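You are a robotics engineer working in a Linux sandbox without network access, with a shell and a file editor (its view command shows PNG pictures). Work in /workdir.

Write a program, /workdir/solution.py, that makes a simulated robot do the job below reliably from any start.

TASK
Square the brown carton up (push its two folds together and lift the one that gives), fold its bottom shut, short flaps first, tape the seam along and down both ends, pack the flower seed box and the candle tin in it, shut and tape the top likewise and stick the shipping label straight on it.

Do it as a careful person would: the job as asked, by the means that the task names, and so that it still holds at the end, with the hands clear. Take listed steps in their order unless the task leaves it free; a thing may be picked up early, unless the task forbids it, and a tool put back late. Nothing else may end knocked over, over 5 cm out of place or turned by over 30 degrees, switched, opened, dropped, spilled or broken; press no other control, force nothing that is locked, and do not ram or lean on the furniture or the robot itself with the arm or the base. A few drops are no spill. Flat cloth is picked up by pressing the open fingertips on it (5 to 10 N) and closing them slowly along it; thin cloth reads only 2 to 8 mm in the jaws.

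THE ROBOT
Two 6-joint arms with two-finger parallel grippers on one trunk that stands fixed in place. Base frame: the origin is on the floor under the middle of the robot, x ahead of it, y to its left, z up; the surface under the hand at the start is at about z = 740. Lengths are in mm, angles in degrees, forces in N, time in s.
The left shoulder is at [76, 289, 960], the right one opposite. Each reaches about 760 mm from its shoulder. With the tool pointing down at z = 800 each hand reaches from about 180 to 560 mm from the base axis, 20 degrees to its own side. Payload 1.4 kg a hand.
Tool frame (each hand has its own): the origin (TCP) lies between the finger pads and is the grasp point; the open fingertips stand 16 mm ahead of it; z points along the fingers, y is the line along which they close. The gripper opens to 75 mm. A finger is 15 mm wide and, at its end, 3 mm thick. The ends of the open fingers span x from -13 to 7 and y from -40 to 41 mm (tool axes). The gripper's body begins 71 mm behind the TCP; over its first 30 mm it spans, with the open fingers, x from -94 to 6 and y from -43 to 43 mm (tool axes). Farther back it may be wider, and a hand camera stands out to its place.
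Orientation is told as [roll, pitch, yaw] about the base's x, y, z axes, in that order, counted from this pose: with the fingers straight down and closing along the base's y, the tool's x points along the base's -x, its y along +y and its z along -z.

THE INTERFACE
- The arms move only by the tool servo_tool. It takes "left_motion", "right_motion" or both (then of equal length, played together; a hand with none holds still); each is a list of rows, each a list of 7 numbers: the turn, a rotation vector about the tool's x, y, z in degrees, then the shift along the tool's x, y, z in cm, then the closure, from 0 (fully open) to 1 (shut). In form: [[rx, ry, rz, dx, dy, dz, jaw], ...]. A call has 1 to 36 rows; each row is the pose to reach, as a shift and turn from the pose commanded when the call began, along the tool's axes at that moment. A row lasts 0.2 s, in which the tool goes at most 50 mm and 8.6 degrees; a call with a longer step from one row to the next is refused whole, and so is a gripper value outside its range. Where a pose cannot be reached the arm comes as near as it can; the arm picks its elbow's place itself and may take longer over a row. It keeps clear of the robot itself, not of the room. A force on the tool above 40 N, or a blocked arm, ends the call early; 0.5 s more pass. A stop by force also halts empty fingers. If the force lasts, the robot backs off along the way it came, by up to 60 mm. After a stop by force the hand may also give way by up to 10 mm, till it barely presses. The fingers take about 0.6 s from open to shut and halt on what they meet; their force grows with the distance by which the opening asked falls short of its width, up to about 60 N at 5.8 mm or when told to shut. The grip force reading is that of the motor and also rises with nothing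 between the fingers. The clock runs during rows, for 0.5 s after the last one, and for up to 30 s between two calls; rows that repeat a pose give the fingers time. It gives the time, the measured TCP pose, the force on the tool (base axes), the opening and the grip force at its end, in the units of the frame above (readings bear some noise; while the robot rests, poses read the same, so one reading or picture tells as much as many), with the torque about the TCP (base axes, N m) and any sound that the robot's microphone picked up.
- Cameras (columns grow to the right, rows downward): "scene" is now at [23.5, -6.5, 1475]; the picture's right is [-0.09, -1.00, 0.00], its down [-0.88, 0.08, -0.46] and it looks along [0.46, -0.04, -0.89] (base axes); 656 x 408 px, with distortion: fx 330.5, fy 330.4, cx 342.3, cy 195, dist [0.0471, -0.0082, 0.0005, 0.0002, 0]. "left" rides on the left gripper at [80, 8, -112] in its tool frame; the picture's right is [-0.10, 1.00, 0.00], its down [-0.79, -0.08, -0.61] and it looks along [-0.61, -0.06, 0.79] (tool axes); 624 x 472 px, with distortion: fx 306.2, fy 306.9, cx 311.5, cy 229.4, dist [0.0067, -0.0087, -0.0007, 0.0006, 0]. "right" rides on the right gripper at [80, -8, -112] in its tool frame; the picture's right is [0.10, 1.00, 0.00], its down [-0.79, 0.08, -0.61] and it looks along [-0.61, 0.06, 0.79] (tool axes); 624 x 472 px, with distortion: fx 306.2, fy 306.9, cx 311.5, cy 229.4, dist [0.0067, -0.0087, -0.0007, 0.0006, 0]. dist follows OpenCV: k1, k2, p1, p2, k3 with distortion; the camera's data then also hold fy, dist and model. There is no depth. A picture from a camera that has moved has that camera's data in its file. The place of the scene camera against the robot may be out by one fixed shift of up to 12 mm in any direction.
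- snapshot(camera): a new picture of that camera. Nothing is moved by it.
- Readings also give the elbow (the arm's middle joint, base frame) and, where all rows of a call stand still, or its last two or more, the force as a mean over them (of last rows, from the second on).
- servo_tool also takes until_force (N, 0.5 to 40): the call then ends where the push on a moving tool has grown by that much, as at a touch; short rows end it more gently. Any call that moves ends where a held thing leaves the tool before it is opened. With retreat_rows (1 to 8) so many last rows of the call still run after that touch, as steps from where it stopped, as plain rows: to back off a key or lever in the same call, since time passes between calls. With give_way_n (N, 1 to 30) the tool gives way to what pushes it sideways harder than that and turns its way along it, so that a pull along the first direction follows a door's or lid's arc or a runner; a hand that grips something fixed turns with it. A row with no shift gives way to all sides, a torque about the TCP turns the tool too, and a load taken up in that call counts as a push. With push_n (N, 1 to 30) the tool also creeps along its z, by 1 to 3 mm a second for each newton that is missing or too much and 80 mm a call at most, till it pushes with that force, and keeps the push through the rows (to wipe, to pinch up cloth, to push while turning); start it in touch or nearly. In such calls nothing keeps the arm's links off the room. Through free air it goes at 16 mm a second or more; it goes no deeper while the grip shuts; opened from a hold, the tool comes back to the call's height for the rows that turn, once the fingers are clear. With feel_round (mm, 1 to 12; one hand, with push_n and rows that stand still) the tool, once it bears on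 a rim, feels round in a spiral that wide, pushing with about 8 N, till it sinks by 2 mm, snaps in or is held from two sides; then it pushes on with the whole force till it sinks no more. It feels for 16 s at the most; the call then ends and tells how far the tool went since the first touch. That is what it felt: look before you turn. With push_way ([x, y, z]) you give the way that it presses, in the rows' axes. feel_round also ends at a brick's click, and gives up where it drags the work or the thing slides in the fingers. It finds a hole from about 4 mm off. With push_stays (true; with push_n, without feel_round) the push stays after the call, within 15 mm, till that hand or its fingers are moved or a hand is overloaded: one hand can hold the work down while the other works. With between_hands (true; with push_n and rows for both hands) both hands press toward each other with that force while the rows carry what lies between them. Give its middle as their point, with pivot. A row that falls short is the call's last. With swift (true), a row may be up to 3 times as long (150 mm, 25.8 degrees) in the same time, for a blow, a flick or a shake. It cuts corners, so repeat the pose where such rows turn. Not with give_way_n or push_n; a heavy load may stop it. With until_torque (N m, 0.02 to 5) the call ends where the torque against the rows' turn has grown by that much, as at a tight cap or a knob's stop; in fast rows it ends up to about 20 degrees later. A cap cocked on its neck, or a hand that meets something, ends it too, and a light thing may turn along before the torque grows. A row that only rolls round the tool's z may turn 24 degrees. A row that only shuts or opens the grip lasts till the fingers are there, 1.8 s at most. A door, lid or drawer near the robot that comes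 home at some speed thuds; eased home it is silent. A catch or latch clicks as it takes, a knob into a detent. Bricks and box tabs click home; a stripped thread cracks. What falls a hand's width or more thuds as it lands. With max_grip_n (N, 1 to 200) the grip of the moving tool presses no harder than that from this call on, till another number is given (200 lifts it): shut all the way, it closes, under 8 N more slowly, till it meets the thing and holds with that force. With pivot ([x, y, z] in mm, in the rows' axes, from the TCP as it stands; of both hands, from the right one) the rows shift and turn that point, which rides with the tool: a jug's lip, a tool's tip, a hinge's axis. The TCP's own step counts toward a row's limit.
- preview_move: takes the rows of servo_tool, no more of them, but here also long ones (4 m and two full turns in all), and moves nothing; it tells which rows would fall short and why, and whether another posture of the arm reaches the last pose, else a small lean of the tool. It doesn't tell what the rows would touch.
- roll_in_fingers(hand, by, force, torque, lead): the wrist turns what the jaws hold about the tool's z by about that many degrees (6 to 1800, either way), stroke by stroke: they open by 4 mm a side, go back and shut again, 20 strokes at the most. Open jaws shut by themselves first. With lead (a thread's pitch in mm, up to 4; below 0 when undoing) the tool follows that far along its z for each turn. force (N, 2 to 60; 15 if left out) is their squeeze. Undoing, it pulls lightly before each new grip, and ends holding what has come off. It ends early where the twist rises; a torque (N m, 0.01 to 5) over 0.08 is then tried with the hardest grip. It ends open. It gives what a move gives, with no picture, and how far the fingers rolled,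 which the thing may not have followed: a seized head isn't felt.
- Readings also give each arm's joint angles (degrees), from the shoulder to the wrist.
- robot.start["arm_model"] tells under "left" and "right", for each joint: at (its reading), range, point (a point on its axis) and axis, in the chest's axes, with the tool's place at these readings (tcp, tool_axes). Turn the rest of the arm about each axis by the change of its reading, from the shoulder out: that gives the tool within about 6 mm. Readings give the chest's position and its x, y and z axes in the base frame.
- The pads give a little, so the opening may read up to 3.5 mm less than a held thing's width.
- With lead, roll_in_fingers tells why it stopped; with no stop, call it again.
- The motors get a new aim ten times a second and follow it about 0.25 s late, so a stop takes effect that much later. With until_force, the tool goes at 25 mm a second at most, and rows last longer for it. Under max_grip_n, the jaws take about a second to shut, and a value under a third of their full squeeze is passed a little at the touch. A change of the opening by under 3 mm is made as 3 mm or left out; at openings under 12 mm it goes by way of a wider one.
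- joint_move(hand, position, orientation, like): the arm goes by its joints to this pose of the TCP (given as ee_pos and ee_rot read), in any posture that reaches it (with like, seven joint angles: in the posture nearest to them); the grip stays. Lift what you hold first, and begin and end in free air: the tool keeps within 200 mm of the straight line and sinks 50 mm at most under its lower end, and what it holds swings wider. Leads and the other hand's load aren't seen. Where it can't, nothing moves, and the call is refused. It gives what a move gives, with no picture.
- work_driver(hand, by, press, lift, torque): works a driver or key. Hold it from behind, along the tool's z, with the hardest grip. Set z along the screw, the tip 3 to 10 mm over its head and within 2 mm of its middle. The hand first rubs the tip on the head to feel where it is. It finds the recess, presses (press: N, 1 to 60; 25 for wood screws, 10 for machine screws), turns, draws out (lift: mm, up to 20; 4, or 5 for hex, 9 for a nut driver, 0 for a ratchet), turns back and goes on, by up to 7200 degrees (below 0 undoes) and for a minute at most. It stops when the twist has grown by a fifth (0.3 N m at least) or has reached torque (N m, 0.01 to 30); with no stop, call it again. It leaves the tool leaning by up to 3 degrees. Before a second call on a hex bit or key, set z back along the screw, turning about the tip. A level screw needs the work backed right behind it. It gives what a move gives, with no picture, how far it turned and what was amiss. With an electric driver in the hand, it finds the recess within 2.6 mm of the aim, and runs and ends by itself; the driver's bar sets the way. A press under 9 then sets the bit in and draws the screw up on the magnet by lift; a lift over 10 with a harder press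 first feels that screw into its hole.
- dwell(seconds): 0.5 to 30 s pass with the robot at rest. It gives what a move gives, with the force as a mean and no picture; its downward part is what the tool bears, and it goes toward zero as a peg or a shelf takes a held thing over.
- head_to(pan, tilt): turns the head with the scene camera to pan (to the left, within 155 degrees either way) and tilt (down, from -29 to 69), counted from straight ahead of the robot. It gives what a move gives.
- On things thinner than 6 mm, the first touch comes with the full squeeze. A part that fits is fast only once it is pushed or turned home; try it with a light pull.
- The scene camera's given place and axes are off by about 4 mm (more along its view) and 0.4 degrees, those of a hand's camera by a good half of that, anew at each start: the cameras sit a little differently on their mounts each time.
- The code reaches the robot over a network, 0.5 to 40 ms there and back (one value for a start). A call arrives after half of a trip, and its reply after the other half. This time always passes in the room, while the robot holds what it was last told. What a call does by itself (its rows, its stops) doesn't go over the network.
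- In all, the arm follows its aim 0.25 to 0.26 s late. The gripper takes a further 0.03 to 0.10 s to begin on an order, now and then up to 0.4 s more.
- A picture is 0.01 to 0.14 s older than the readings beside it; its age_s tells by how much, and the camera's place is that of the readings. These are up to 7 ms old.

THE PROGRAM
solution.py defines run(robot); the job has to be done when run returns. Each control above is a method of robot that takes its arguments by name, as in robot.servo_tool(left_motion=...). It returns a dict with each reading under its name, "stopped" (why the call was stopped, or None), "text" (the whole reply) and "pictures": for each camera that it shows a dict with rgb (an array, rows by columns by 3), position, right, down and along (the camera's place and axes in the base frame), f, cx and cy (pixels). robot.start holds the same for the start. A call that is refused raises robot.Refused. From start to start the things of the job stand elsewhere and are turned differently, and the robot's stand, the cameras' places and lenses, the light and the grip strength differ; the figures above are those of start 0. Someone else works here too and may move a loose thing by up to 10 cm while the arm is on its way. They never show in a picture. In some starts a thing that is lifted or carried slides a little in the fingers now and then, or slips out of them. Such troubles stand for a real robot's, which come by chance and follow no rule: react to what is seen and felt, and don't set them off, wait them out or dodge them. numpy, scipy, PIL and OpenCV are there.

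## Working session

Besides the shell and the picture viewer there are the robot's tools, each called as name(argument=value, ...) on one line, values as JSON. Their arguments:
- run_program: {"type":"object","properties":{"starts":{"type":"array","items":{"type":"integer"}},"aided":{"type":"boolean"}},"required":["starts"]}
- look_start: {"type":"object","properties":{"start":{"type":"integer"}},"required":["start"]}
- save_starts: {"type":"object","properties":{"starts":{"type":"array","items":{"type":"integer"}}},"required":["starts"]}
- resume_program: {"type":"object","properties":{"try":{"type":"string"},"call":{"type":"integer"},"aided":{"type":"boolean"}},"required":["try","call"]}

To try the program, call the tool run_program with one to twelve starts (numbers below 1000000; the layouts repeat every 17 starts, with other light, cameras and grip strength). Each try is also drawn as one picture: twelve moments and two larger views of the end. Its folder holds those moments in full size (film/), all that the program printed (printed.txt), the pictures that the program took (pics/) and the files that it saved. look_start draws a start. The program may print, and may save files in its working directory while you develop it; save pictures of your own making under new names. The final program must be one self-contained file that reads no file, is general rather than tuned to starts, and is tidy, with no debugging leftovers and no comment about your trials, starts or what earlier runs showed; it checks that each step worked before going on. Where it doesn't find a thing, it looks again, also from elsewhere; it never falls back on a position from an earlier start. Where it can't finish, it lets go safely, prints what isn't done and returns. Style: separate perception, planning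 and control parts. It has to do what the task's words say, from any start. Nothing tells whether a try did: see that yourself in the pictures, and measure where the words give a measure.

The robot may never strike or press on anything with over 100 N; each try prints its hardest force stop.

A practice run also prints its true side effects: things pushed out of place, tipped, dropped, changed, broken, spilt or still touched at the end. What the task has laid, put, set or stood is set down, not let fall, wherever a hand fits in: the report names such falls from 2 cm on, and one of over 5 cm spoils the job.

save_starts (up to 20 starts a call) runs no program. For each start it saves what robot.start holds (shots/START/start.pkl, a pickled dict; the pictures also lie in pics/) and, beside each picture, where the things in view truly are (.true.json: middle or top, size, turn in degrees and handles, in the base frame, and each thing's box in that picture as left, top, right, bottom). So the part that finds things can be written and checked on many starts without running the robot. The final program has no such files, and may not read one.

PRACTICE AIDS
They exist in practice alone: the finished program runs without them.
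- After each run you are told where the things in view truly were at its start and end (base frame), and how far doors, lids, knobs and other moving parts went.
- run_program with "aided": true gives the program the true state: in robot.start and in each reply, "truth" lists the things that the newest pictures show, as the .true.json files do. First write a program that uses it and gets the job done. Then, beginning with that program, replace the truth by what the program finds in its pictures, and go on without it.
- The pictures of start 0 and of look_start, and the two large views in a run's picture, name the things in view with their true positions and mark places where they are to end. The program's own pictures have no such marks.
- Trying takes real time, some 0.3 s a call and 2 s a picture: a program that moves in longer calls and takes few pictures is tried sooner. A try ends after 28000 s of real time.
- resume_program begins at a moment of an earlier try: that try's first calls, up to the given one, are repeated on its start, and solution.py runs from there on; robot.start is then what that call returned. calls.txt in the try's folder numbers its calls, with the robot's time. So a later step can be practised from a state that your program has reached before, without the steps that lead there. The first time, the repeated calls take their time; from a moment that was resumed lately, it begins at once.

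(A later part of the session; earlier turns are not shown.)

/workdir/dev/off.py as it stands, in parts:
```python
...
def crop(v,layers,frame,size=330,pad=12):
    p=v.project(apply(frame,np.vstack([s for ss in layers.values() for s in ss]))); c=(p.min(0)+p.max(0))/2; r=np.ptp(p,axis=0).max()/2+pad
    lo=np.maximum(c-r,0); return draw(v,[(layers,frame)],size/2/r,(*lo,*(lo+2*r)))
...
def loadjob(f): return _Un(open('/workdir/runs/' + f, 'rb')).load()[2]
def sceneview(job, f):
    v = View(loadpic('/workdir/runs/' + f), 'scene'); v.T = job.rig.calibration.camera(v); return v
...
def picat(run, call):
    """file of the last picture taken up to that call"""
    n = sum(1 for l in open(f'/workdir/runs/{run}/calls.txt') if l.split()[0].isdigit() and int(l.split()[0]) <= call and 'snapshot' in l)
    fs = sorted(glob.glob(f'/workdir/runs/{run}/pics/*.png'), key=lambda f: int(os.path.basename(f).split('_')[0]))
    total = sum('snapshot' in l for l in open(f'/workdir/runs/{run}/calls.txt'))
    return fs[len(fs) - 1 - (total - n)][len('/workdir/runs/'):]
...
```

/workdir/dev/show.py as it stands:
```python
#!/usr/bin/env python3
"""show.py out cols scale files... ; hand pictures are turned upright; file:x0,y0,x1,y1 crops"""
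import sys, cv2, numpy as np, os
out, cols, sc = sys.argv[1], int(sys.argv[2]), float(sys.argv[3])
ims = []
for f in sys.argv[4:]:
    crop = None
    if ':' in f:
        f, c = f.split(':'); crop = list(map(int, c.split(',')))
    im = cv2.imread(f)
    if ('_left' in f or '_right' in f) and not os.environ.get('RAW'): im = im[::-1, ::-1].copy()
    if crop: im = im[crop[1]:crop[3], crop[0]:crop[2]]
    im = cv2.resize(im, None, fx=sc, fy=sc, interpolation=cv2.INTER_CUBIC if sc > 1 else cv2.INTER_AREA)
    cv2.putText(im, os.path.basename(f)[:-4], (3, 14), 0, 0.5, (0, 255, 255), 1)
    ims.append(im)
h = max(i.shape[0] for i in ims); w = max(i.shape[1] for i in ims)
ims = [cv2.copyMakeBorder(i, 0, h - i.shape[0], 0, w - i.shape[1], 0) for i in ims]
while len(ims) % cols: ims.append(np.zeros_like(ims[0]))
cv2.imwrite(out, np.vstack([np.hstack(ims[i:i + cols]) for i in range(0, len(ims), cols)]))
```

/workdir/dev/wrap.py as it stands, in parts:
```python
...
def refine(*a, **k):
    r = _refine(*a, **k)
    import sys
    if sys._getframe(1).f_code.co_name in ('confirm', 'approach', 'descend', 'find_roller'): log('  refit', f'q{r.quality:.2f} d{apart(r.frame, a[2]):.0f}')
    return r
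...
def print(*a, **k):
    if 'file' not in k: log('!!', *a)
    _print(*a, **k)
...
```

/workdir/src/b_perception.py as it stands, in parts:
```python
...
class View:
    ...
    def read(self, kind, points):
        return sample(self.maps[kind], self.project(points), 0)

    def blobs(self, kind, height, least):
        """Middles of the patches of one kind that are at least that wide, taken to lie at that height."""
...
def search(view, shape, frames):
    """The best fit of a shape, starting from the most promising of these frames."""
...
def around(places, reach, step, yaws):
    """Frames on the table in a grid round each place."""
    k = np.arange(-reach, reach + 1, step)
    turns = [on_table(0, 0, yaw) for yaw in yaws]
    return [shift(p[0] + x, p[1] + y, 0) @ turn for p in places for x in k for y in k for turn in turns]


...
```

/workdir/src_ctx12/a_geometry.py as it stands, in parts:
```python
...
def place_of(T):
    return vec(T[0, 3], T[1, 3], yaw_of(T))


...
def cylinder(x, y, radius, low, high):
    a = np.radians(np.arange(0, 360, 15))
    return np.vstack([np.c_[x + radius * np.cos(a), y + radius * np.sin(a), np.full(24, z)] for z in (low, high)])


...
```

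run_program(starts=[68,70,71,73,78,79,81,83], aided=true)

```text
start 68: the program ran to its end; ended at 1176 s after 1195 calls; force stops 0; side effects: none; picture: runs/098_start68/film.png
truly, at the start (base frame, mm): brown carton middle [381.0, -168.0, 742.0], turned -89.0 degrees; flower seed box middle [248.0, -14.0, 760.0], turned 103.0 degrees; brown carton inside top [337.0, -169.0, 818.0], turned -89.0 degrees; candle tin middle [320.0, 88.0, 761.0], turned -126.0 degrees; shipping label middle [522.0, 143.0, 815.0], turned -114.0 degrees; brown carton front bottom flap middle [292.0, -170.0, 742.0], turned to 0.0 degrees (shut 90.0, open 0.0); brown carton left bottom flap middle [296.0, -135.0, 748.0], turned to 0.0 degrees (shut 90.0, open 0.0); brown carton left wall middle [381.0, -133.0, 748.0], turned to 2.0 degrees (shut 90.0, open 0.0); brown carton back bottom flap middle [295.0, -320.0, 751.0], turned to 0.0 degrees (shut 90.0, open 0.0); brown carton back wall middle [384.0, -318.0, 751.0], turned to 178.0 degrees (shut 90.0, open 0.0); brown carton front top flap middle [470.0, -167.0, 742.0], turned to 0.0 degrees (shut 90.0, open 0.0); brown carton left top flap middle [466.0, -132.0, 748.0], turned to 0.0 degrees (shut 90.0, open 0.0); brown carton back top flap middle [473.0, -317.0, 751.0], turned to 0.0 degrees (shut 90.0, open 0.0); label feeder middle [546.0, 132.0, 777.0], turned -114.0 degrees; green tape gun middle [359.0, -524.0, 769.0], turned 16.0 degrees; spare tape roll middle [335.0, 405.0, 764.0], turned -90.0 degrees
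truly, at the end (base frame, mm): brown carton middle [459.0, -183.0, 792.0], turned -167.0 degrees; shipping label middle [436.0, -81.0, 845.0], turned -76.0 degrees; green tape gun middle [363.0, -527.0, 769.0], turned 17.0 degrees; spare tape roll middle [335.0, 405.0, 764.0], turned -90.0 degrees; spare tape roll middle [415.0, -705.0, 764.0], turned -90.0 degrees; spare printer roll middle [555.0, 375.0, 780.0], turned -90.0 degrees; label feeder middle [546.0, 132.0, 777.0], turned -114.0 degrees; brown carton back wall middle [418.0, -34.0, 792.0], turned to 92.6 degrees (shut 90.0, open 0.0); brown carton right wall middle [330.0, -134.0, 792.0], turned to 87.4 degrees (shut 90.0, open 0.0); brown carton right top flap middle [367.0, -124.0, 839.0], turned to 90.0 degrees (shut 90.0, open 0.0)
truly, parts that move: brown carton front bottom flap turns from 90 (shut) to 0 (open) degrees: 0 at the start, -0.7 to 90.3 on the way, 90 at the end; brown carton left bottom flap turns from 90 (shut) to 0 (open) degrees: 0 at the start, 0 to 145.8 on the way, 89.7 at the end; brown carton left wall turns from 90 (shut) to 0 (open) degrees: 2 at the start, 2 to 135 on the way, 87.4 at the end; brown carton back bottom flap turns from 90 (shut) to 0 (open) degrees: 0 at the start, -12.7 to 90.3 on the way, 90 at the end; brown carton back wall turns from 90 (shut) to 0 (open) degrees: 178 at the start, 45 to 178 on the way, 92.6 at the end; brown carton front top flap turns from 90 (shut) to 0 (open) degrees: 0 at the start, -1.4 to 90.3 on the way, 90.2 at the end; brown carton left top flap turns from 90 (shut) to 0 (open) degrees: 0 at the start, 0 to 147.2 on the way, 90 at the end; brown carton back top flap turns from 90 (shut) to 0 (open) degrees: 0 at the start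, -0.4 to 90.3 on the way, 90.3 at the end
[0:0] [1:6] [2:52] [3:52] [4:89] [5:128] [6:154] [7:201] [8:254] [9:276] [10:438] [11:599] [12:669] [13:715] [14:764] [15:922] [16:1088] end [1195, 1176.1]

start 70: the program ran to its end; ended at 1186 s after 1195 calls; force stops 0; side effects: none; picture: runs/098_start70/film.png
truly, at the start (base frame, mm): brown carton middle [465.0, -229.0, 742.0], turned -93.0 degrees; flower seed box middle [363.0, 52.0, 760.0], turned -86.0 degrees; brown carton inside top [421.0, -227.0, 818.0], turned -93.0 degrees; candle tin middle [465.0, 140.0, 761.0], turned -118.0 degrees; shipping label middle [617.0, 58.0, 815.0], turned -114.0 degrees; brown carton left bottom flap middle [382.0, -190.0, 748.0], turned to 0.0 degrees (shut 90.0, open 0.0); brown carton front bottom flap middle [377.0, -225.0, 742.0], turned to 0.0 degrees (shut 90.0, open 0.0); brown carton left wall middle [467.0, -194.0, 748.0], turned to 2.0 degrees (shut 90.0, open 0.0); brown carton back bottom flap middle [370.0, -375.0, 751.0], turned to 0.0 degrees (shut 90.0, open 0.0); brown carton back wall middle [459.0, -379.0, 751.0], turned to 178.0 degrees (shut 90.0, open 0.0); brown carton left top flap middle [552.0, -198.0, 748.0], turned to 0.0 degrees (shut 90.0, open 0.0); brown carton front top flap middle [554.0, -233.0, 742.0], turned to 0.0 degrees (shut 90.0, open 0.0); spare tape roll middle [435.0, 255.0, 764.0], turned -90.0 degrees; brown carton back top flap middle [548.0, -383.0, 751.0], turned to 0.0 degrees (shut 90.0, open 0.0); label feeder middle [641.0, 48.0, 777.0], turned -114.0 degrees; leaflet middle [770.0, -277.0, 873.0], turned -84.0 degrees
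truly, at the end (base frame, mm): shipping label middle [428.0, -60.0, 845.0], turned -73.0 degrees; spare tape roll middle [435.0, 255.0, 764.0], turned -90.0 degrees; brown carton back wall middle [405.0, -17.0, 792.0], turned to 91.5 degrees (shut 90.0, open 0.0); green tape gun middle [533.0, -629.0, 769.0], turned 15.0 degrees; brown carton back top flap middle [416.0, -54.0, 843.0], turned to 90.3 degrees (shut 90.0, open 0.0)
truly, parts that move: brown carton left bottom flap turns from 90 (shut) to 0 (open) degrees: 0 at the start, 0 to 146 on the way, 89.7 at the end; brown carton front bottom flap turns from 90 (shut) to 0 (open) degrees: 0 at the start, -0.4 to 90.3 on the way, 90 at the end; brown carton left wall turns from 90 (shut) to 0 (open) degrees: 2 at the start, 2 to 135 on the way, 88.5 at the end; brown carton back bottom flap turns from 90 (shut) to 0 (open) degrees: 0 at the start, -10.5 to 90.3 on the way, 90 at the end; brown carton back wall turns from 90 (shut) to 0 (open) degrees: 178 at the start, 45 to 178 on the way, 91.5 at the end; brown carton left top flap turns from 90 (shut) to 0 (open) degrees: 0 at the start, 0 to 149.4 on the way, 90.7 at the end; brown carton front top flap turns from 90 (shut) to 0 (open) degrees: 0 at the start, -3.7 to 90.3 on the way, 90.3 at the end; brown carton back top flap turns from 90 (shut) to 0 (open) degrees: 0 at the start, -0.7 to 90.3 on the way, 90.3 at the end
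[0:0] [1:6] [2:52] [3:52] [4:87] [5:87] [6:113] [7:158] [8:211] [9:237] [10:405] [11:626] [12:694] [13:734] [14:772] [15:912] [16:1082] end [1195, 1185.9]

start 71: the program ran to its end; ended at 1162 s after 1059 calls; force stops 0; side effects: none; picture: runs/098_start71/film.png
truly, at the start (base frame, mm): brown carton middle [471.0, -235.0, 742.0], turned -85.0 degrees; flower seed box middle [350.0, -44.0, 760.0], turned -15.0 degrees; brown carton inside top [427.0, -239.0, 818.0], turned -85.0 degrees; candle tin middle [468.0, 21.0, 761.0], turned -20.0 degrees; shipping label middle [577.0, -19.0, 815.0], turned -89.0 degrees; brown carton left bottom flap middle [383.0, -208.0, 748.0], turned to 0.0 degrees (shut 90.0, open 0.0); brown carton front bottom flap middle [383.0, -243.0, 742.0], turned to 0.0 degrees (shut 90.0, open 0.0); brown carton left wall middle [468.0, -200.0, 748.0], turned to 2.0 degrees (shut 90.0, open 0.0); brown carton back bottom flap middle [396.0, -392.0, 751.0], turned to 0.0 degrees (shut 90.0, open 0.0); brown carton back wall middle [485.0, -384.0, 751.0], turned to 178.0 degrees (shut 90.0, open 0.0); brown carton left top flap middle [553.0, -192.0, 748.0], turned to 0.0 degrees (shut 90.0, open 0.0); brown carton front top flap middle [560.0, -227.0, 742.0], turned to 0.0 degrees (shut 90.0, open 0.0); spare tape roll middle [385.0, 305.0, 764.0], turned -90.0 degrees; brown carton back top flap middle [573.0, -376.0, 751.0], turned to 0.0 degrees (shut 90.0, open 0.0); label feeder middle [603.0, -19.0, 777.0], turned -89.0 degrees; spare printer roll middle [605.0, 275.0, 780.0], turned -90.0 degrees
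truly, at the end (base frame, mm): brown carton middle [464.0, -243.0, 792.0], turned -174.0 degrees; flower seed box middle [463.0, -211.0, 767.0], turned -175.0 degrees; candle tin middle [440.0, -145.0, 766.0], turned 151.0 degrees; shipping label middle [577.0, -19.0, 815.0], turned -89.0 degrees; brown carton front top flap middle [464.0, -244.0, 881.0], turned to -1.3 degrees (shut 90.0, open 0.0); brown carton right top flap middle [380.0, -174.0, 842.0], turned to 86.0 degrees (shut 90.0, open 0.0); brown carton left top flap middle [527.0, -160.0, 838.0], turned to 91.3 degrees (shut 90.0, open 0.0); brown carton back top flap middle [444.0, -91.0, 881.0], turned to 1.4 degrees (shut 90.0, open 0.0); brown carton right wall middle [343.0, -179.0, 792.0], turned to 88.3 degrees (shut 90.0, open 0.0); brown carton front bottom flap middle [460.0, -205.0, 742.0], turned to 90.0 degrees (shut 90.0, open 0.0); brown carton left wall middle [565.0, -154.0, 792.0], turned to 88.3 degrees (shut 90.0, open 0.0); brown carton back wall middle [443.0, -91.0, 792.0], turned to 91.7 degrees (shut 90.0, open 0.0); brown carton left bottom flap middle [527.0, -160.0, 745.0], turned to 89.7 degrees (shut 90.0, open 0.0); brown carton back bottom flap middle [448.0, -129.0, 742.0], turned to 90.0 degrees (shut 90.0, open 0.0); spare tape roll middle [385.0, 305.0, 764.0], turned -90.0 degrees; label feeder middle [603.0, -19.0, 777.0], turned -89.0 degrees
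truly, parts that move: brown carton left bottom flap turns from 90 (shut) to 0 (open) degrees: 0 at the start, 0 to 144.8 on the way, 89.7 at the end; brown carton front bottom flap turns from 90 (shut) to 0 (open) degrees: 0 at the start, -0.6 to 90.3 on the way, 90 at the end; brown carton left wall turns from 90 (shut) to 0 (open) degrees: 2 at the start, 2 to 135 on the way, 88.3 at the end; brown carton back bottom flap turns from 90 (shut) to 0 (open) degrees: 0 at the start, -14.7 to 90.3 on the way, 90 at the end; brown carton back wall turns from 90 (shut) to 0 (open) degrees: 178 at the start, 45 to 178 on the way, 91.7 at the end; brown carton left top flap turns from 90 (shut) to 0 (open) degrees: 0 at the start, 0 to 150.9 on the way, 91.3 at the end; brown carton front top flap turns from 90 (shut) to 0 (open) degrees: 0 at the start, -2.1 to 4 on the way, -1.3 at the end; brown carton back top flap turns from 90 (shut) to 0 (open) degrees: 0 at the start, -0.4 to 8.6 on the way, 1.4 at the end
[0:0] [1:6] [2:53] [3:53] [4:92] trouble: the candle tin has been moved
[5:156] [6:178] [7:223] [8:280] [9:306] [10:466] [11:624] [12:688] [13:730] [14:775] not done: fold the top shut

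start 73: the program ran to its end; ended at 1353 s after 1430 calls; force stops 0; side effects: none; picture: runs/098_start73/film.png
truly, at the start (base frame, mm): brown carton middle [475.0, -182.0, 742.0], turned -65.0 degrees; flower seed box middle [421.0, 6.0, 760.0], turned 166.0 degrees; brown carton inside top [435.0, -201.0, 818.0], turned -65.0 degrees; candle tin middle [580.0, 129.0, 761.0], turned 157.0 degrees; shipping label middle [657.0, -62.0, 815.0], turned -60.0 degrees; brown carton left bottom flap middle [383.0, -186.0, 748.0], turned to 0.0 degrees (shut 90.0, open 0.0); brown carton front bottom flap middle [395.0, -220.0, 742.0], turned to 0.0 degrees (shut 90.0, open 0.0); brown carton left wall middle [460.0, -150.0, 748.0], turned to 2.0 degrees (shut 90.0, open 0.0); brown carton back bottom flap middle [459.0, -355.0, 751.0], turned to 0.0 degrees (shut 90.0, open 0.0); brown carton back wall middle [539.0, -317.0, 751.0], turned to 178.0 degrees (shut 90.0, open 0.0); brown carton left top flap middle [537.0, -114.0, 748.0], turned to 0.0 degrees (shut 90.0, open 0.0); brown carton front top flap middle [555.0, -144.0, 742.0], turned to 0.0 degrees (shut 90.0, open 0.0); spare tape roll middle [485.0, 255.0, 764.0], turned -90.0 degrees; brown carton back top flap middle [620.0, -279.0, 751.0], turned to 0.0 degrees (shut 90.0, open 0.0); label feeder middle [679.0, -49.0, 777.0], turned -60.0 degrees
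truly, at the end (base frame, mm): brown carton middle [480.0, -350.0, 792.0], turned -175.0 degrees; candle tin middle [455.0, -253.0, 766.0], turned -78.0 degrees; shipping label middle [476.0, -298.0, 845.0], turned -84.0 degrees; brown carton right top flap middle [397.0, -279.0, 839.0], turned to 90.0 degrees (shut 90.0, open 0.0); brown carton right wall middle [359.0, -284.0, 792.0], turned to 87.4 degrees (shut 90.0, open 0.0); spare tape roll middle [485.0, 255.0, 764.0], turned -90.0 degrees; brown carton front top flap middle [477.0, -312.0, 843.0], turned to 90.2 degrees (shut 90.0, open 0.0); brown carton back top flap middle [464.0, -236.0, 843.0], turned to 90.3 degrees (shut 90.0, open 0.0); brown carton front bottom flap middle [477.0, -312.0, 742.0], turned to 90.0 degrees (shut 90.0, open 0.0)
truly, parts that move: brown carton left bottom flap turns from 90 (shut) to 0 (open) degrees: 0 at the start, 0 to 144.4 on the way, 89.7 at the end; brown carton front bottom flap turns from 90 (shut) to 0 (open) degrees: 0 at the start, -0.6 to 90.3 on the way, 90 at the end; brown carton left wall turns from 90 (shut) to 0 (open) degrees: 2 at the start, 2 to 135 on the way, 87.4 at the end; brown carton back bottom flap turns from 90 (shut) to 0 (open) degrees: 0 at the start, -11.9 to 90.3 on the way, 90.2 at the end; brown carton back wall turns from 90 (shut) to 0 (open) degrees: 178 at the start, 45 to 178 on the way, 92.6 at the end; brown carton left top flap turns from 90 (shut) to 0 (open) degrees: 0 at the start, 0 to 146.6 on the way, 90 at the end; brown carton front top flap turns from 90 (shut) to 0 (open) degrees: 0 at the start, -2.3 to 90.3 on the way, 90.2 at the end; brown carton back top flap turns from 90 (shut) to 0 (open) degrees: 0 at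 the start, -0.9 to 90.3 on the way, 90.3 at the end
[0:0] [1:6] [2:53] [3:53] [4:95] [5:138] [6:160] [7:206] [8:255] [9:277] [10:431] [11:638] [12:702] trouble: the flower seed box has been moved
[13:765] [14:814] [15:1074] [16:1235] trouble: stopped in row 11 (left hand): the arm was blocked (hand on something outside)
end [1428, 1353.3]

start 78: the program ran to its end; ended at 874 s after 884 calls; force stops 0; side effects: none; picture: runs/098_start78/film.png
truly, at the start (base frame, mm): brown carton middle [335.0, -187.0, 742.0], turned -99.0 degrees; flower seed box middle [255.0, 47.0, 760.0], turned 131.0 degrees; brown carton inside top [291.0, -179.0, 818.0], turned -99.0 degrees; candle tin middle [417.0, 144.0, 761.0], turned 163.0 degrees; shipping label middle [525.0, 116.0, 815.0], turned -76.0 degrees; brown carton left wall middle [341.0, -152.0, 748.0], turned to 2.0 degrees (shut 90.0, open 0.0); brown carton left top flap middle [425.0, -165.0, 748.0], turned to 0.0 degrees (shut 90.0, open 0.0); brown carton front top flap middle [423.0, -201.0, 742.0], turned to 0.0 degrees (shut 90.0, open 0.0); brown carton left bottom flap middle [257.0, -138.0, 748.0], turned to 0.0 degrees (shut 90.0, open 0.0); brown carton front bottom flap middle [248.0, -172.0, 742.0], turned to 0.0 degrees (shut 90.0, open 0.0); brown carton back wall middle [312.0, -334.0, 751.0], turned to 178.0 degrees (shut 90.0, open 0.0); brown carton back top flap middle [399.0, -349.0, 751.0], turned to 0.0 degrees (shut 90.0, open 0.0); brown carton back bottom flap middle [224.0, -320.0, 751.0], turned to 0.0 degrees (shut 90.0, open 0.0); label feeder middle [550.0, 122.0, 777.0], turned -76.0 degrees; spare tape roll middle [335.0, 355.0, 764.0], turned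 -90.0 degrees; spare printer roll middle [555.0, 325.0, 780.0], turned -90.0 degrees
truly, at the end (base frame, mm): brown carton middle [458.0, -70.0, 792.0], turned -91.0 degrees; flower seed box middle [435.0, -77.0, 767.0], turned 89.0 degrees; candle tin middle [508.0, 253.0, 761.0], turned 73.0 degrees; shipping label middle [525.0, 116.0, 815.0], turned -76.0 degrees; spare tape roll middle [335.0, 355.0, 764.0], turned -90.0 degrees; brown carton left top flap middle [383.0, 39.0, 877.0], turned to 1.2 degrees (shut 90.0, open 0.0); green tape gun middle [447.0, -561.0, 769.0], turned 14.0 degrees; brown carton left wall middle [383.0, 40.0, 792.0], turned to 87.4 degrees (shut 90.0, open 0.0); spare tape roll middle [415.0, -755.0, 764.0], turned -90.0 degrees; brown carton right top flap middle [380.0, -183.0, 877.0], turned to 1.2 degrees (shut 90.0, open 0.0); brown carton back top flap middle [305.0, -74.0, 881.0], turned to 1.2 degrees (shut 90.0, open 0.0); spare printer roll middle [555.0, 325.0, 780.0], turned -90.0 degrees; brown carton right wall middle [380.0, -184.0, 792.0], turned to 87.4 degrees (shut 90.0, open 0.0); brown carton left bottom flap middle [384.0, 2.0, 746.0], turned to 89.9 degrees (shut 90.0, open 0.0); brown carton back wall middle [305.0, -74.0, 792.0], turned to 92.6 degrees (shut 90.0, open 0.0); label feeder middle [550.0, 122.0, 777.0], turned -76.0 degrees
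truly, parts that move: brown carton left wall turns from 90 (shut) to 0 (open) degrees: 2 at the start, 2 to 135 on the way, 87.4 at the end; brown carton left top flap turns from 90 (shut) to 0 (open) degrees: 0 at the start, 0 to 10.3 on the way, 1.2 at the end; brown carton front top flap turns from 90 (shut) to 0 (open) degrees: 0 at the start, -2.2 to 4.6 on the way, 0.9 at the end; brown carton left bottom flap turns from 90 (shut) to 0 (open) degrees: 0 at the start, 0 to 144 on the way, 89.9 at the end; brown carton front bottom flap turns from 90 (shut) to 0 (open) degrees: 0 at the start, -2.8 to 90.3 on the way, 90.2 at the end; brown carton back wall turns from 90 (shut) to 0 (open) degrees: 178 at the start, 45 to 178 on the way, 92.6 at the end; brown carton back top flap turns from 90 (shut) to 0 (open) degrees: 0 at the start, -5.9 to 6.8 on the way, 1.2 at the end; brown carton back bottom flap turns from 90 (shut) to 0 (open) degrees: 0 at the start, -13.3 to 90.3 on the way, 90.2 at the end
[0:0] [1:6] [2:51] [3:51] trouble: stopped in row 6 (left hand): the held thing left the tool
[4:123] [5:158] [6:184] [7:229] [8:282] [9:308] [10:476] [11:650] [12:720] [13:764] trouble: the left hand has come down on something
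trouble: the left hand has come down on something
trouble: the left hand has come down on something
trouble: the left hand has come down on something
trouble: the left hand has come down on something
not done: pack the candle tin

start 79: the program ran to its end; ended at 1255 s after 1217 calls; force stops 0; side effects: none; picture: runs/098_start79/film.png
truly, at the start (base frame, mm): brown carton middle [413.0, -253.0, 742.0], turned -72.0 degrees; flower seed box middle [419.0, -30.0, 760.0], turned -161.0 degrees; brown carton inside top [371.0, -267.0, 818.0], turned -72.0 degrees; candle tin middle [368.0, 119.0, 761.0], turned -63.0 degrees; shipping label middle [528.0, 145.0, 815.0], turned -112.0 degrees; brown carton left bottom flap middle [321.0, -247.0, 748.0], turned to 0.0 degrees (shut 90.0, open 0.0); brown carton front bottom flap middle [329.0, -281.0, 742.0], turned to 0.0 degrees (shut 90.0, open 0.0); brown carton left wall middle [402.0, -220.0, 748.0], turned to 2.0 degrees (shut 90.0, open 0.0); spare tape roll middle [435.0, 305.0, 764.0], turned -90.0 degrees; brown carton left top flap middle [482.0, -193.0, 748.0], turned to 0.0 degrees (shut 90.0, open 0.0); brown carton front top flap middle [497.0, -225.0, 742.0], turned to 0.0 degrees (shut 90.0, open 0.0); brown carton back bottom flap middle [376.0, -424.0, 751.0], turned to 0.0 degrees (shut 90.0, open 0.0); brown carton back wall middle [460.0, -395.0, 751.0], turned to 178.0 degrees (shut 90.0, open 0.0); brown carton back top flap middle [545.0, -367.0, 751.0], turned to 0.0 degrees (shut 90.0, open 0.0); label feeder middle [552.0, 136.0, 777.0], turned -112.0 degrees; spare printer roll middle [655.0, 275.0, 780.0], turned -90.0 degrees
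truly, at the end (base frame, mm): shipping label middle [427.0, -85.0, 845.0], turned -77.0 degrees; spare tape roll middle [435.0, 305.0, 764.0], turned -90.0 degrees; label feeder middle [552.0, 136.0, 777.0], turned -112.0 degrees; brown carton back wall middle [411.0, -38.0, 792.0], turned to 92.6 degrees (shut 90.0, open 0.0); brown carton right wall middle [322.0, -137.0, 792.0], turned to 87.4 degrees (shut 90.0, open 0.0); brown carton right top flap middle [359.0, -127.0, 839.0], turned to 90.0 degrees (shut 90.0, open 0.0)
truly, parts that move: brown carton left bottom flap turns from 90 (shut) to 0 (open) degrees: 0 at the start, 0 to 144.7 on the way, 89.7 at the end; brown carton front bottom flap turns from 90 (shut) to 0 (open) degrees: 0 at the start, -0.5 to 90.3 on the way, 90 at the end; brown carton left wall turns from 90 (shut) to 0 (open) degrees: 2 at the start, 2 to 135 on the way, 87.4 at the end; brown carton left top flap turns from 90 (shut) to 0 (open) degrees: 0 at the start, 0 to 147.7 on the way, 90 at the end; brown carton front top flap turns from 90 (shut) to 0 (open) degrees: 0 at the start, -1.8 to 90.3 on the way, 90.2 at the end; brown carton back bottom flap turns from 90 (shut) to 0 (open) degrees: 0 at the start, -13.8 to 90.3 on the way, 90 at the end; brown carton back wall turns from 90 (shut) to 0 (open) degrees: 178 at the start, 45 to 178 on the way, 92.6 at the end; brown carton back top flap turns from 90 (shut) to 0 (open) degrees: 0 at the start, -0.6 to 90.3 on the way, 90.3 at the end
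[0:0] [1:6] [2:52] [3:52] [4:95] [5:134] [6:160] [7:206] [8:257] [9:277] [10:461] [11:633] [12:703] [13:752] [14:800] [15:944] [16:1108] end [1217, 1254.8]

start 81: the program ran to its end; ended at 1179 s after 1123 calls; force stops 0; side effects: none; picture: runs/098_start81/film.png
truly, at the start (base frame, mm): brown carton middle [389.0, -217.0, 742.0], turned -100.0 degrees; flower seed box middle [335.0, -7.0, 760.0], turned 78.0 degrees; brown carton inside top [345.0, -209.0, 818.0], turned -100.0 degrees; candle tin middle [301.0, 100.0, 761.0], turned -118.0 degrees; shipping label middle [536.0, 24.0, 815.0], turned -104.0 degrees; brown carton left bottom flap middle [312.0, -167.0, 748.0], turned to 0.0 degrees (shut 90.0, open 0.0); brown carton front bottom flap middle [301.0, -201.0, 742.0], turned to 0.0 degrees (shut 90.0, open 0.0); brown carton left wall middle [395.0, -182.0, 748.0], turned to 2.0 degrees (shut 90.0, open 0.0); brown carton back bottom flap middle [275.0, -348.0, 751.0], turned to 0.0 degrees (shut 90.0, open 0.0); spare tape roll middle [385.0, 255.0, 764.0], turned -90.0 degrees; brown carton back wall middle [362.0, -364.0, 751.0], turned to 178.0 degrees (shut 90.0, open 0.0); brown carton left top flap middle [479.0, -197.0, 748.0], turned to 0.0 degrees (shut 90.0, open 0.0); brown carton front top flap middle [476.0, -232.0, 742.0], turned to 0.0 degrees (shut 90.0, open 0.0); brown carton back top flap middle [450.0, -380.0, 751.0], turned to 0.0 degrees (shut 90.0, open 0.0); label feeder middle [561.0, 18.0, 777.0], turned -104.0 degrees; leaflet middle [674.0, -318.0, 873.0], turned -101.0 degrees
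truly, at the end (base frame, mm): brown carton middle [452.0, -231.0, 792.0], turned -172.0 degrees; flower seed box middle [454.0, -195.0, 766.0], turned 7.0 degrees; candle tin middle [441.0, -128.0, 765.0], turned -78.0 degrees; shipping label middle [554.0, -3.0, 815.0], turned -85.0 degrees; brown carton front top flap middle [452.0, -230.0, 881.0], turned to 0.6 degrees (shut 90.0, open 0.0); brown carton right top flap middle [364.0, -165.0, 841.0], turned to 87.2 degrees (shut 90.0, open 0.0); brown carton left top flap middle [511.0, -146.0, 839.0], turned to 90.5 degrees (shut 90.0, open 0.0); brown carton back top flap middle [424.0, -83.0, 881.0], turned to 4.1 degrees (shut 90.0, open 0.0); brown carton right wall middle [327.0, -172.0, 792.0], turned to 87.5 degrees (shut 90.0, open 0.0); brown carton front bottom flap middle [447.0, -193.0, 742.0], turned to 90.0 degrees (shut 90.0, open 0.0); brown carton left wall middle [548.0, -139.0, 792.0], turned to 87.5 degrees (shut 90.0, open 0.0); brown carton back wall middle [423.0, -80.0, 792.0], turned to 92.5 degrees (shut 90.0, open 0.0); brown carton left bottom flap middle [511.0, -146.0, 745.0], turned to 89.7 degrees (shut 90.0, open 0.0); brown carton back bottom flap middle [429.0, -118.0, 742.0], turned to 90.0 degrees (shut 90.0, open 0.0); leaflet middle [674.0, -318.0, 873.0], turned -101.0 degrees; spare tape roll middle [385.0, 255.0, 764.0], turned -90.0 degrees
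truly, parts that move: brown carton left bottom flap turns from 90 (shut) to 0 (open) degrees: 0 at the start, 0 to 149.2 on the way, 89.7 at the end; brown carton front bottom flap turns from 90 (shut) to 0 (open) degrees: 0 at the start, 0 to 90.3 on the way, 90 at the end; brown carton left wall turns from 90 (shut) to 0 (open) degrees: 2 at the start, 2 to 135 on the way, 87.5 at the end; brown carton back bottom flap turns from 90 (shut) to 0 (open) degrees: 0 at the start, -13.2 to 90.3 on the way, 90 at the end; brown carton back wall turns from 90 (shut) to 0 (open) degrees: 178 at the start, 45 to 178 on the way, 92.5 at the end; brown carton left top flap turns from 90 (shut) to 0 (open) degrees: 0 at the start, 0 to 149.6 on the way, 90.5 at the end; brown carton front top flap turns from 90 (shut) to 0 (open) degrees: 0 at the start, -2.6 to 5.2 on the way, 0.6 at the end; brown carton back top flap turns from 90 (shut) to 0 (open) degrees: 0 at the start, -4.3 to 10.3 on the way, 4.1 at the end
[0:0] [1:6] [2:52] [3:52] [4:95] [5:138] [6:164] [7:209] [8:260] [9:286] [10:476] [11:645] [12:715] [13:759] [14:807] trouble: stopped in row 19 (right hand): the held thing left the tool
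not done: fold the top shut

start 83: the program ran to its end; ended at 1220 s after 1232 calls; force stops 0; side effects: none; picture: runs/098_start83/film.png
truly, at the start (base frame, mm): brown carton middle [369.0, -47.0, 742.0], turned -66.0 degrees; flower seed box middle [374.0, 279.0, 760.0], turned -20.0 degrees; brown carton inside top [329.0, -65.0, 818.0], turned -66.0 degrees; candle tin middle [447.0, 159.0, 761.0], turned -176.0 degrees; shipping label middle [537.0, 191.0, 815.0], turned -100.0 degrees; brown carton left bottom flap middle [277.0, -50.0, 748.0], turned to 0.0 degrees (shut 90.0, open 0.0); brown carton front bottom flap middle [288.0, -83.0, 742.0], turned to 0.0 degrees (shut 90.0, open 0.0); brown carton left wall middle [355.0, -15.0, 748.0], turned to 2.0 degrees (shut 90.0, open 0.0); spare tape roll middle [385.0, 405.0, 764.0], turned -90.0 degrees; brown carton left top flap middle [432.0, 20.0, 748.0], turned to 0.0 degrees (shut 90.0, open 0.0); brown carton back bottom flap middle [350.0, -220.0, 751.0], turned to 0.0 degrees (shut 90.0, open 0.0); brown carton front top flap middle [450.0, -10.0, 742.0], turned to 0.0 degrees (shut 90.0, open 0.0); label feeder middle [563.0, 187.0, 777.0], turned -100.0 degrees; brown carton back wall middle [431.0, -183.0, 751.0], turned to 178.0 degrees (shut 90.0, open 0.0); brown carton back top flap middle [512.0, -147.0, 751.0], turned to 0.0 degrees (shut 90.0, open 0.0); spare printer roll middle [605.0, 375.0, 780.0], turned -90.0 degrees
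truly, at the end (base frame, mm): shipping label middle [423.0, -79.0, 845.0], turned -77.0 degrees; spare tape roll middle [385.0, 405.0, 764.0], turned -90.0 degrees; green tape gun middle [464.0, -531.0, 769.0], turned -12.0 degrees; spare tape roll middle [465.0, -705.0, 764.0], turned -90.0 degrees; label feeder middle [563.0, 187.0, 777.0], turned -100.0 degrees; brown carton back wall middle [406.0, -33.0, 792.0], turned to 92.3 degrees (shut 90.0, open 0.0); brown carton right wall middle [317.0, -133.0, 792.0], turned to 87.7 degrees (shut 90.0, open 0.0)
truly, parts that move: brown carton left bottom flap turns from 90 (shut) to 0 (open) degrees: 0 at the start, 0 to 146.1 on the way, 89.7 at the end; brown carton front bottom flap turns from 90 (shut) to 0 (open) degrees: 0 at the start, -0.7 to 90.3 on the way, 90 at the end; brown carton left wall turns from 90 (shut) to 0 (open) degrees: 2 at the start, 2 to 135 on the way, 87.7 at the end; brown carton left top flap turns from 90 (shut) to 0 (open) degrees: 0 at the start, 0 to 144.4 on the way, 90 at the end; brown carton back bottom flap turns from 90 (shut) to 0 (open) degrees: 0 at the start, -12.3 to 90.3 on the way, 90 at the end; brown carton front top flap turns from 90 (shut) to 0 (open) degrees: 0 at the start, -2.5 to 90.3 on the way, 90.2 at the end; brown carton back wall turns from 90 (shut) to 0 (open) degrees: 178 at the start, 45 to 178 on the way, 92.3 at the end; brown carton back top flap turns from 90 (shut) to 0 (open) degrees: 0 at the start, -0.7 to 90.3 on the way, 90.3 at the end
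[0:0] [1:6] [2:52] [3:52] [4:52] [5:94] [6:120] [7:166] [8:219] [9:239] [10:407] [11:577] [12:643] [13:688] trouble: the candle tin does not go in
[14:790] [15:954] [16:1121] end [1232, 1219.8]
```

```bash
cd /workdir; grep -c RESYNC runs/098_*/log.txt; grep -h "REACH\|RESYNC" runs/098_*/log.txt | cut -c1-200 | head -20; for r in 71 81; do echo; grep plan_places runs/098_start$r/log.txt; awk '/== step 14/,/== step 15/' runs/098_start$r/log.txt | grep -v "refit\|insist" | cut -c1-130 | head -44; done
```

```text
runs/098_start68/log.txt:0
runs/098_start70/log.txt:0
runs/098_start71/log.txt:1
runs/098_start73/log.txt:1
runs/098_start78/log.txt:1
runs/098_start79/log.txt:0
runs/098_start81/log.txt:2
runs/098_start83/log.txt:0
229 296s RESYNC right
1307 1260s REACH 
1309 1261s REACH 
1356 1299s RESYNC left
75 106s RESYNC left
884 939s RESYNC right
1002 1059s REACH right hand out of reach, approached as far as the arm can: row 1 (row 1: the arm can't take that pose from this posture; short by 0.0 mm and 3.0 degrees)
1003 1060s RESYNC right

53 66s plan_places [[395, -145, -80], [400, -125, -90], [430, -160, 0], [385, -60, -90], [470, -180, 0]]
775 844s == step 14 fold the top shut
775 844s find carton [383.7 -63.2 -89.8] [92.  1.  3. -1.] q0.78
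777 850s held_up -1,1,-1
779 853s held_up -1,0,-1
782 854s    pic FB=90 LB=90 RB=90 w=88 c[460, -63, 792] y-90 t90
829 904s held_up 1,2,3
831 908s held_up -1,2,-9
832 908s    pic LT=92 w=88 c[460, -63, 792] y-90 t90
832 908s find carton [383.6 -64.  -89.8] [91. 87.  2. -1.] q0.86
834 915s held_up 0,-2,-5
837 916s    pic FB=90 LT=92 w=88 c[460, -63, 792] y-90 t90
841 922s grip right 3.0
849 936s held_up -2,2,-2
850 936s    pic RT=87 w=88 c[458, -243, 792] y-175 t90
850 936s find carton [ 449.4 -167.4    4.2] [92. 89. -2.  2.] q0.85
852 942s held_up 1,-1,1
855 943s    pic LB=90 LT=92 RT=87 w=88 c[458, -243, 792] y-175 t90
859 948s grip right 3.0
867 956s held_up -2,2,-5
868 956s    pic RT=87 w=88 c[462, -245, 792] y-174 t90
868 956s find carton [ 452.6 -169.4    5.1] [93. 88. -2. -1.] q0.85
870 962s held_up 0,1,0
871 962s    pic LB=90 LT=92 RT=87 w=88 c[462, -245, 792] y-174 t90
875 967s grip right 3.0
883 974s held_up -1,2,-3
884 974s    pic RT=86 w=88 c[463, -245, 792] y-174 t90
884 974s find carton [ 453.2 -169.4    5.1] [92. 87. -2. -0.] q0.84
886 981s held_up -1,0,-1
887 981s    pic LB=90 LT=91 RT=86 w=88 c[463, -245, 792] y-174 t90
891 986s grip right 3.0
899 994s held_up -1,3,-3
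900 994s    pic RT=86 w=88 c[464, -245, 792] y-174 t90
900 994s find carton [ 453.3 -169.5    5.2] [93. 87. -2. -1.] q0.84
902 1000s held_up -1,0,-1
905 1000s    pic LB=90 LT=91 RT=86 w=88 c[464, -245, 792] y-174 t90
909 1006s grip right 3.0
917 1012s held_up -1,1,-3
918 1012s    pic RT=86 w=88 c[464, -245, 792] y-174 t90
918 1012s find carton [ 453.5 -169.5    5.6] [92. 87. -2. -0.] q0.85
920 1018s held_up 0,1,-1
921 1018s    pic LB=90 LT=91 RT=86 w=88 c[464, -245, 792] y-174 t90
925 1023s grip right 3.0
933 1031s held_up 1,3,-5
934 1031s    pic RT=86 w=88 c[464, -245, 792] y-174 t90

52 68s plan_places [[395, -175, -90], [400, -145, -90], [430, -140, 0], [365, -80, -90], [450, -150, 4]]
807 853s == step 14 fold the top shut
807 853s find carton [363.1 -84.8 -91. ] [92.  2.  3.  1.] q0.81
809 860s held_up -2,1,0
811 862s held_up -1,1,-6
814 863s    pic FB=90 LB=90 RB=90 w=87 c[441, -83, 792] y-92 t90
871 918s held_up 3,3,-2
873 921s held_up 0,3,-1
874 921s    pic LT=93 RT=92 w=87 c[441, -83, 792] y-91 t90
874 921s find carton [363.4 -84.3 -90.9] [92. 88.  3. -1.] q0.87
876 929s held_up 1,0,0
877 929s    pic FB=90 LT=93 w=87 c[441, -83, 792] y-91 t90
881 934s grip right 3.0
883 938s STOP stopped in row 19 (right hand): the held thing left the tool; the commanded pose is now the measured one
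884 939s RESYNC right
884 939s !! trouble: stopped in row 19 (right hand): the held thing left the tool
890 946s held_up -1,-3,-3
891 946s    pic BT=4 RT=88 w=88 c[432, -228, 792] y-176 t90
891 946s find carton [ 421.2 -152.5    4.5] [94. 86.  2.  2.] q0.82
893 952s held_up 1,-3,2
900 954s    pic BT=4 FB=90 LB=90 LT=91 RT=88 w=88 c[432, -228, 792] y-176 t90
904 959s grip right 3.0
912 967s held_up -1,2,-7
913 967s    pic RT=87 w=88 c[448, -230, 792] y-173 t90
913 967s find carton [ 433.6 -154.9    7.7] [94. 88.  2.  2.] q0.82
915 973s held_up -1,2,-5
918 973s    pic BT=4 LB=90 LT=91 RT=87 w=88 c[448, -230, 792] y-173 t90
922 979s grip right 3.0
930 986s held_up -5,1,-4
931 986s    pic RT=87 w=88 c[449, -229, 792] y-172 t90
931 986s find carton [ 434.1 -154.6    8. ] [94. 86.  2.  3.] q0.82
933 992s held_up -3,0,-2
940 994s    pic BT=4 LB=90 LT=91 RT=87 w=88 c[449, -229, 792] y-172 t90
944 1000s grip right 3.0
952 1007s held_up 1,0,-7
953 1007s    pic RT=87 w=88 c[449, -230, 792] y-172 t90
953 1007s find carton [ 434.5 -154.9    8.1] [94. 87.  2.  3.] q0.82
955 1013s held_up -2,-1,-4
958 1013s    pic BT=4 LB=90 LT=91 RT=87 w=88 c[449, -230, 792] y-172 t90
962 1019s grip right 3.0
970 1026s held_up 1,0,-4
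971 1026s    pic RT=87 w=88 c[450, -230, 792] y-172 t90
971 1026s find carton [ 434.9 -155.4    8.4] [94. 86.  3.  2.] q0.82
973 1032s held_up 1,2,0
976 1032s    pic BT=4 LB=90 LT=90 RT=87 w=88 c[450, -230, 792] y-172 t90
```

```bash
cd /workdir && cat > tmp/t.py <<'E'
exec(open('/workdir/dev/off.py').read())
print(*[f'runs/{picat(r,c)}' for r,c in (('098_start71',884),('098_start81',931),('098_start78',790),('098_start73',1360))])
E
python3 dev/show.py tmp/a.png 2 1 $(python3 tmp/t.py); awk '/== step 13/,0' runs/098_start78/log.txt | grep -v "refit\|insist" | cut -c1-130 | head -14;  grep "plan_places\|STOP" runs/098_start78/log.txt; grep plan_places runs/098_start73/log.txt;  awk '/== step 14/,/== step 15/' runs/098_start73/log.txt | grep "find carton\|grip"| cut -c1-130;  awk '/== step 16/,0' runs/098_start73/log.txt | grep -v "held_up\|pic"| cut -c1-160
```

```text
764 790s == step 13 pack the candle tin
764 790s find carton [381.6 -74.3 -90.9] [92.  3.  4.  2.] q0.79
764 790s find candle tin [508.3 251.6  -0.9] [] q0.65 true [508. 253.  73.]
764 790s best_grip left candle tin 15.3
766 795s held_up -6,0,-6
774 798s approach left candle tin [504.8 254.3  -0.9]
782 802s !! trouble: the left hand has come down on something
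788 808s held_up 0,0,-1
789 808s    pic LB=90 w=87 c[458, -70, 792] y-91 t90
789 808s find carton [381.9 -73.9 -91. ] [92.  3.  4.  2.] q0.79
789 808s find candle tin [508.4 251.1   0.1] [] q0.68 true [508. 253.  73.]
789 808s best_grip left candle tin 15.3
791 812s held_up -2,-1,-1
797 814s approach left candle tin [504.9 253.5   0.1]
51 67s plan_places [[395, -95, -80], [400, -125, -90], [430, -130, 0], [385, -70, -90], [430, -110, 12]]
74 106s STOP stopped in row 6 (left hand): the held thing left the tool; the commanded pose is now the measured one
53 70s plan_places [[435, -115, -90], [400, -125, -90], [430, -130, 0], [395, -40, -90], [460, -170, 4]]
814 836s find carton [387.9 -41.7 -91.7] [93.  2.  3.  2.] q0.80
883 904s find carton [387.7 -42.9 -91.3] [92. 87.  2. -0.] q0.86
892 917s grip right 2.9
901 931s find carton [ 456.1 -169.1    4.3] [94. 88. -5.  3.] q0.87
983 987s find carton [ 455.7 -168.3    4.6] [94. 89. 26. 53.] q0.91
1074 1054s find carton [ 456.  -168.5    4.5] [93. 88. 49. 54.] q0.92
1235 1185s == step 16 stick the label on
1235 1185s find carton [ 456.5 -168.2    4.4] [93. 89. 78. 85.] q0.95
1235 1185s find shipping label [654.3 -61.9  29.8] [] q0.91 true [657. -62. -60.]
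1244 1194s   refit q0.94 d1
1257 1206s find carton [ 476.9 -225.3    4.9] [94. 89. 79. 88.] q0.95
1257 1206s find shipping label [655.2 -61.7  30.7] [] q0.92 true [657. -62. -60.]
1267 1219s   refit q0.87 d5
1267 1219s approach right shipping label [659.3 -59.3  30.6]
1269 1220s label [655.5 -62.6  29.9] z 3.8
1283 1229s grip right 0.4
1288 1241s find carton [ 476.7 -225.4    5. ] [94. 90. 78. 88.] q0.95
1306 1258s SHORT left hand would fall short: row 8, 9, 10, 11 (row 8: the arm would meet the other arm; short by 30.0 mm and 4.0 degrees; no clear posture reach
1307 1260s REACH 
1308 1260s SHORT left hand would fall short: row 1, 2, 3, 4, 5 (row 1: the arm would meet the other arm; short by 48.0 mm and 6.0 degrees; no clear posture reac
1309 1261s REACH 
1319 1275s FORCE left -4,9,30 at 460,-187,844 q 48,70,0,31,41,79,-12
1355 1298s STOP stopped in row 11 (left hand): the arm was blocked (hand on something outside); the commanded pose is now the measured one
1356 1299s RESYNC left
1356 1299s !! trouble: stopped in row 11 (left hand): the arm was blocked (hand on something outside)
1363 1306s find carton [ 468.5 -275.3    4.6] [94. 90. 77. 87.] q0.70
1428 1353s find carton [ 468.4 -275.2    4.8] [94. 90. 76. 87.] q0.70
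1428 1353s !! end [1428, 1353.3]
```

View /workdir/tmp/a.png

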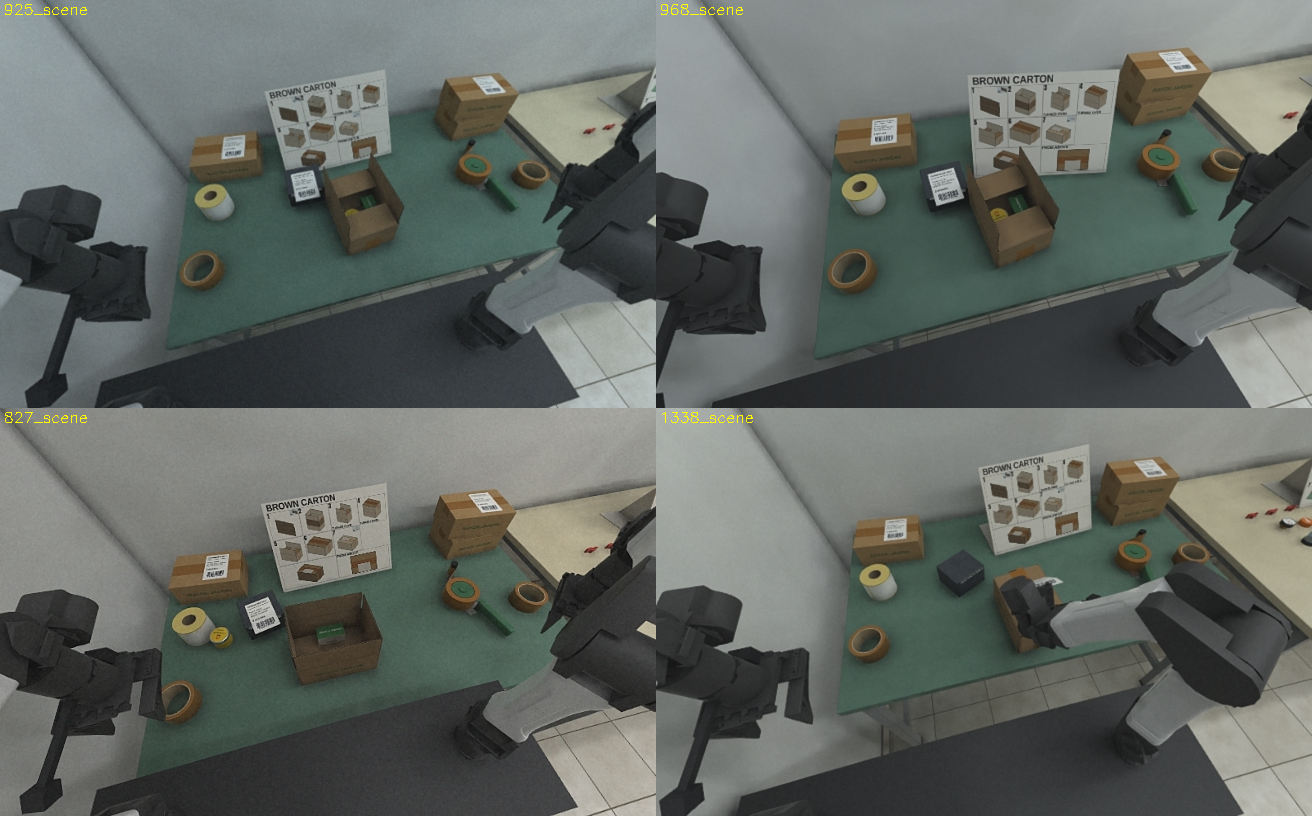

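```bash
cd /workdir && grep "shipping" runs/098_start81/log.txt; awk '/== step 13/,/== step 14/' runs/098_start83/log.txt | grep -v "refit\|insist\|pic" | cut -c1-110 | head -16; cat > tmp/t.py <<'E'
exec(open('/workdir/dev/off.py').read())
ims=[]
def shp(r=40,h=80): return dict(thing=[cylinder(0,0,r,0,h)])
for run in sorted(glob.glob('/workdir/runs/09[38]_*')):
    run=os.path.basename(run); job=loadjob(run+'/state3.pkl'); v=sceneview(job,picat(run,54))
    ps=[p for p in v.blobs('pale',30,30) if p[1]>150]
    s=search(v,shp,around(ps,40,10,[0]))
    if s.frame is None: print(run,'none'); continue
    e=refine(v,shp,s.frame,(40,80),(5,10))
    print(run,len(ps),place_of(s.frame),round(s.quality,2),place_of(e.frame),e.extra); ims.append(crop(v,shp(),s.frame,150)[:148,:148])
ims=[cv2.resize(i,(148,148)) for i in ims]
cv2.imwrite('tmp/a.png',np.vstack([np.hstack(ims[:8]),np.hstack(ims[-8:])])[...,::-1])
E
python3 tmp/t.py
```

```text
52 68s find shipping label [532.   24.3 -13.6] [] q0.90 true [ 536.   24. -104.]
688 737s == step 13 pack the candle tin
688 737s find carton [384.8 -62.7 -91.7] [92.  4.  5.  2.] q0.80
688 737s find candle tin [359.4 186.2   7.7] [] q0.78 true [361. 188.  66.]
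688 737s best_grip left candle tin 15.3
690 741s held_up -6,3,-5
694 743s approach left candle tin [359.1 188.4   7.7]
706 752s grip left 54.2
710 761s held_up 3,-3,5
719 766s held_up -3,1,-6
721 768s held_up -4,3,-8
725 771s held_up -7,8,-10
725 771s !! trouble: the candle tin does not go in
731 782s held_up -6,2,-5
743 794s held_up -3,0,-6
744 794s find carton [380.1 -63.2 -91.5] [92.  3.  4.  1.] q0.80
744 794s find candle tin [363.4 218.1   6.6] [] q0.79 true [365. 220. -62.]
093_start58 3 [754.4 593.9  23.6] 0.4 [728.8 556.    3.5] [ 99.  117.2]
093_start59 2 [648.1 327.7   2.7] 0.54 [650.4 322.    0.2] [47.7 88.6]
093_start60 3 [698.9 235.    7.2] 0.55 [702.7 229.9   7.5] [ 48.5 110.1]
093_start61 3 [718.6 310.4  -3.6] 0.42 [751.1 314.8 -26.2] [101.4  90.3]
093_start62 4 [649.6 278.1   8.1] 0.58 [654.1 273.3   3.3] [ 48.  108.2]
093_start63 3 [676.5 585.5  15.8] 0.4 [650.3 544.3  -9.1] [ 97.7 120.6]
093_start69 3 [699.8 227.3   6.2] 0.57 [705.9 223.9  -0.8] [ 48.5 108.5]
093_start72 3 [659.7 562.9  19.8] 0.4 [632.4 521.   20.7] [ 97.6 123.2]
098_start68 5 [721.2 423.7  17.2] 0.49 [690.9 405.5  -3.4] [109.  126.3]
098_start70 2 [652.1 228.2   8. ] 0.55 [653.6 223.   -6. ] [ 48.1 114. ]
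098_start71 4 [604.2 288.4  -3.5] 0.57 [608.2 282.1  -8.5] [49.3 87.5]
098_start73 3 [703.5 224.3  19.4] 0.54 [707.8 221.6  12. ] [ 48.6 112.3]
098_start78 4 [716.9 307.   -6.4] 0.43 [743.5 311.3 -88.7] [100.8  92.2]
098_start79 3 [648.2 276.8   8.6] 0.57 [652.  271.    0.1] [ 48.4 108.6]
098_start81 3 [598.1 230.4   9.4] 0.55 [602.6 226.3  -0.9] [ 48.1 110.5]
098_start83 4 [557.5 199.2  -6.2] 0.49 [533.2 171.4  -4.7] [68.5 97. ]
```

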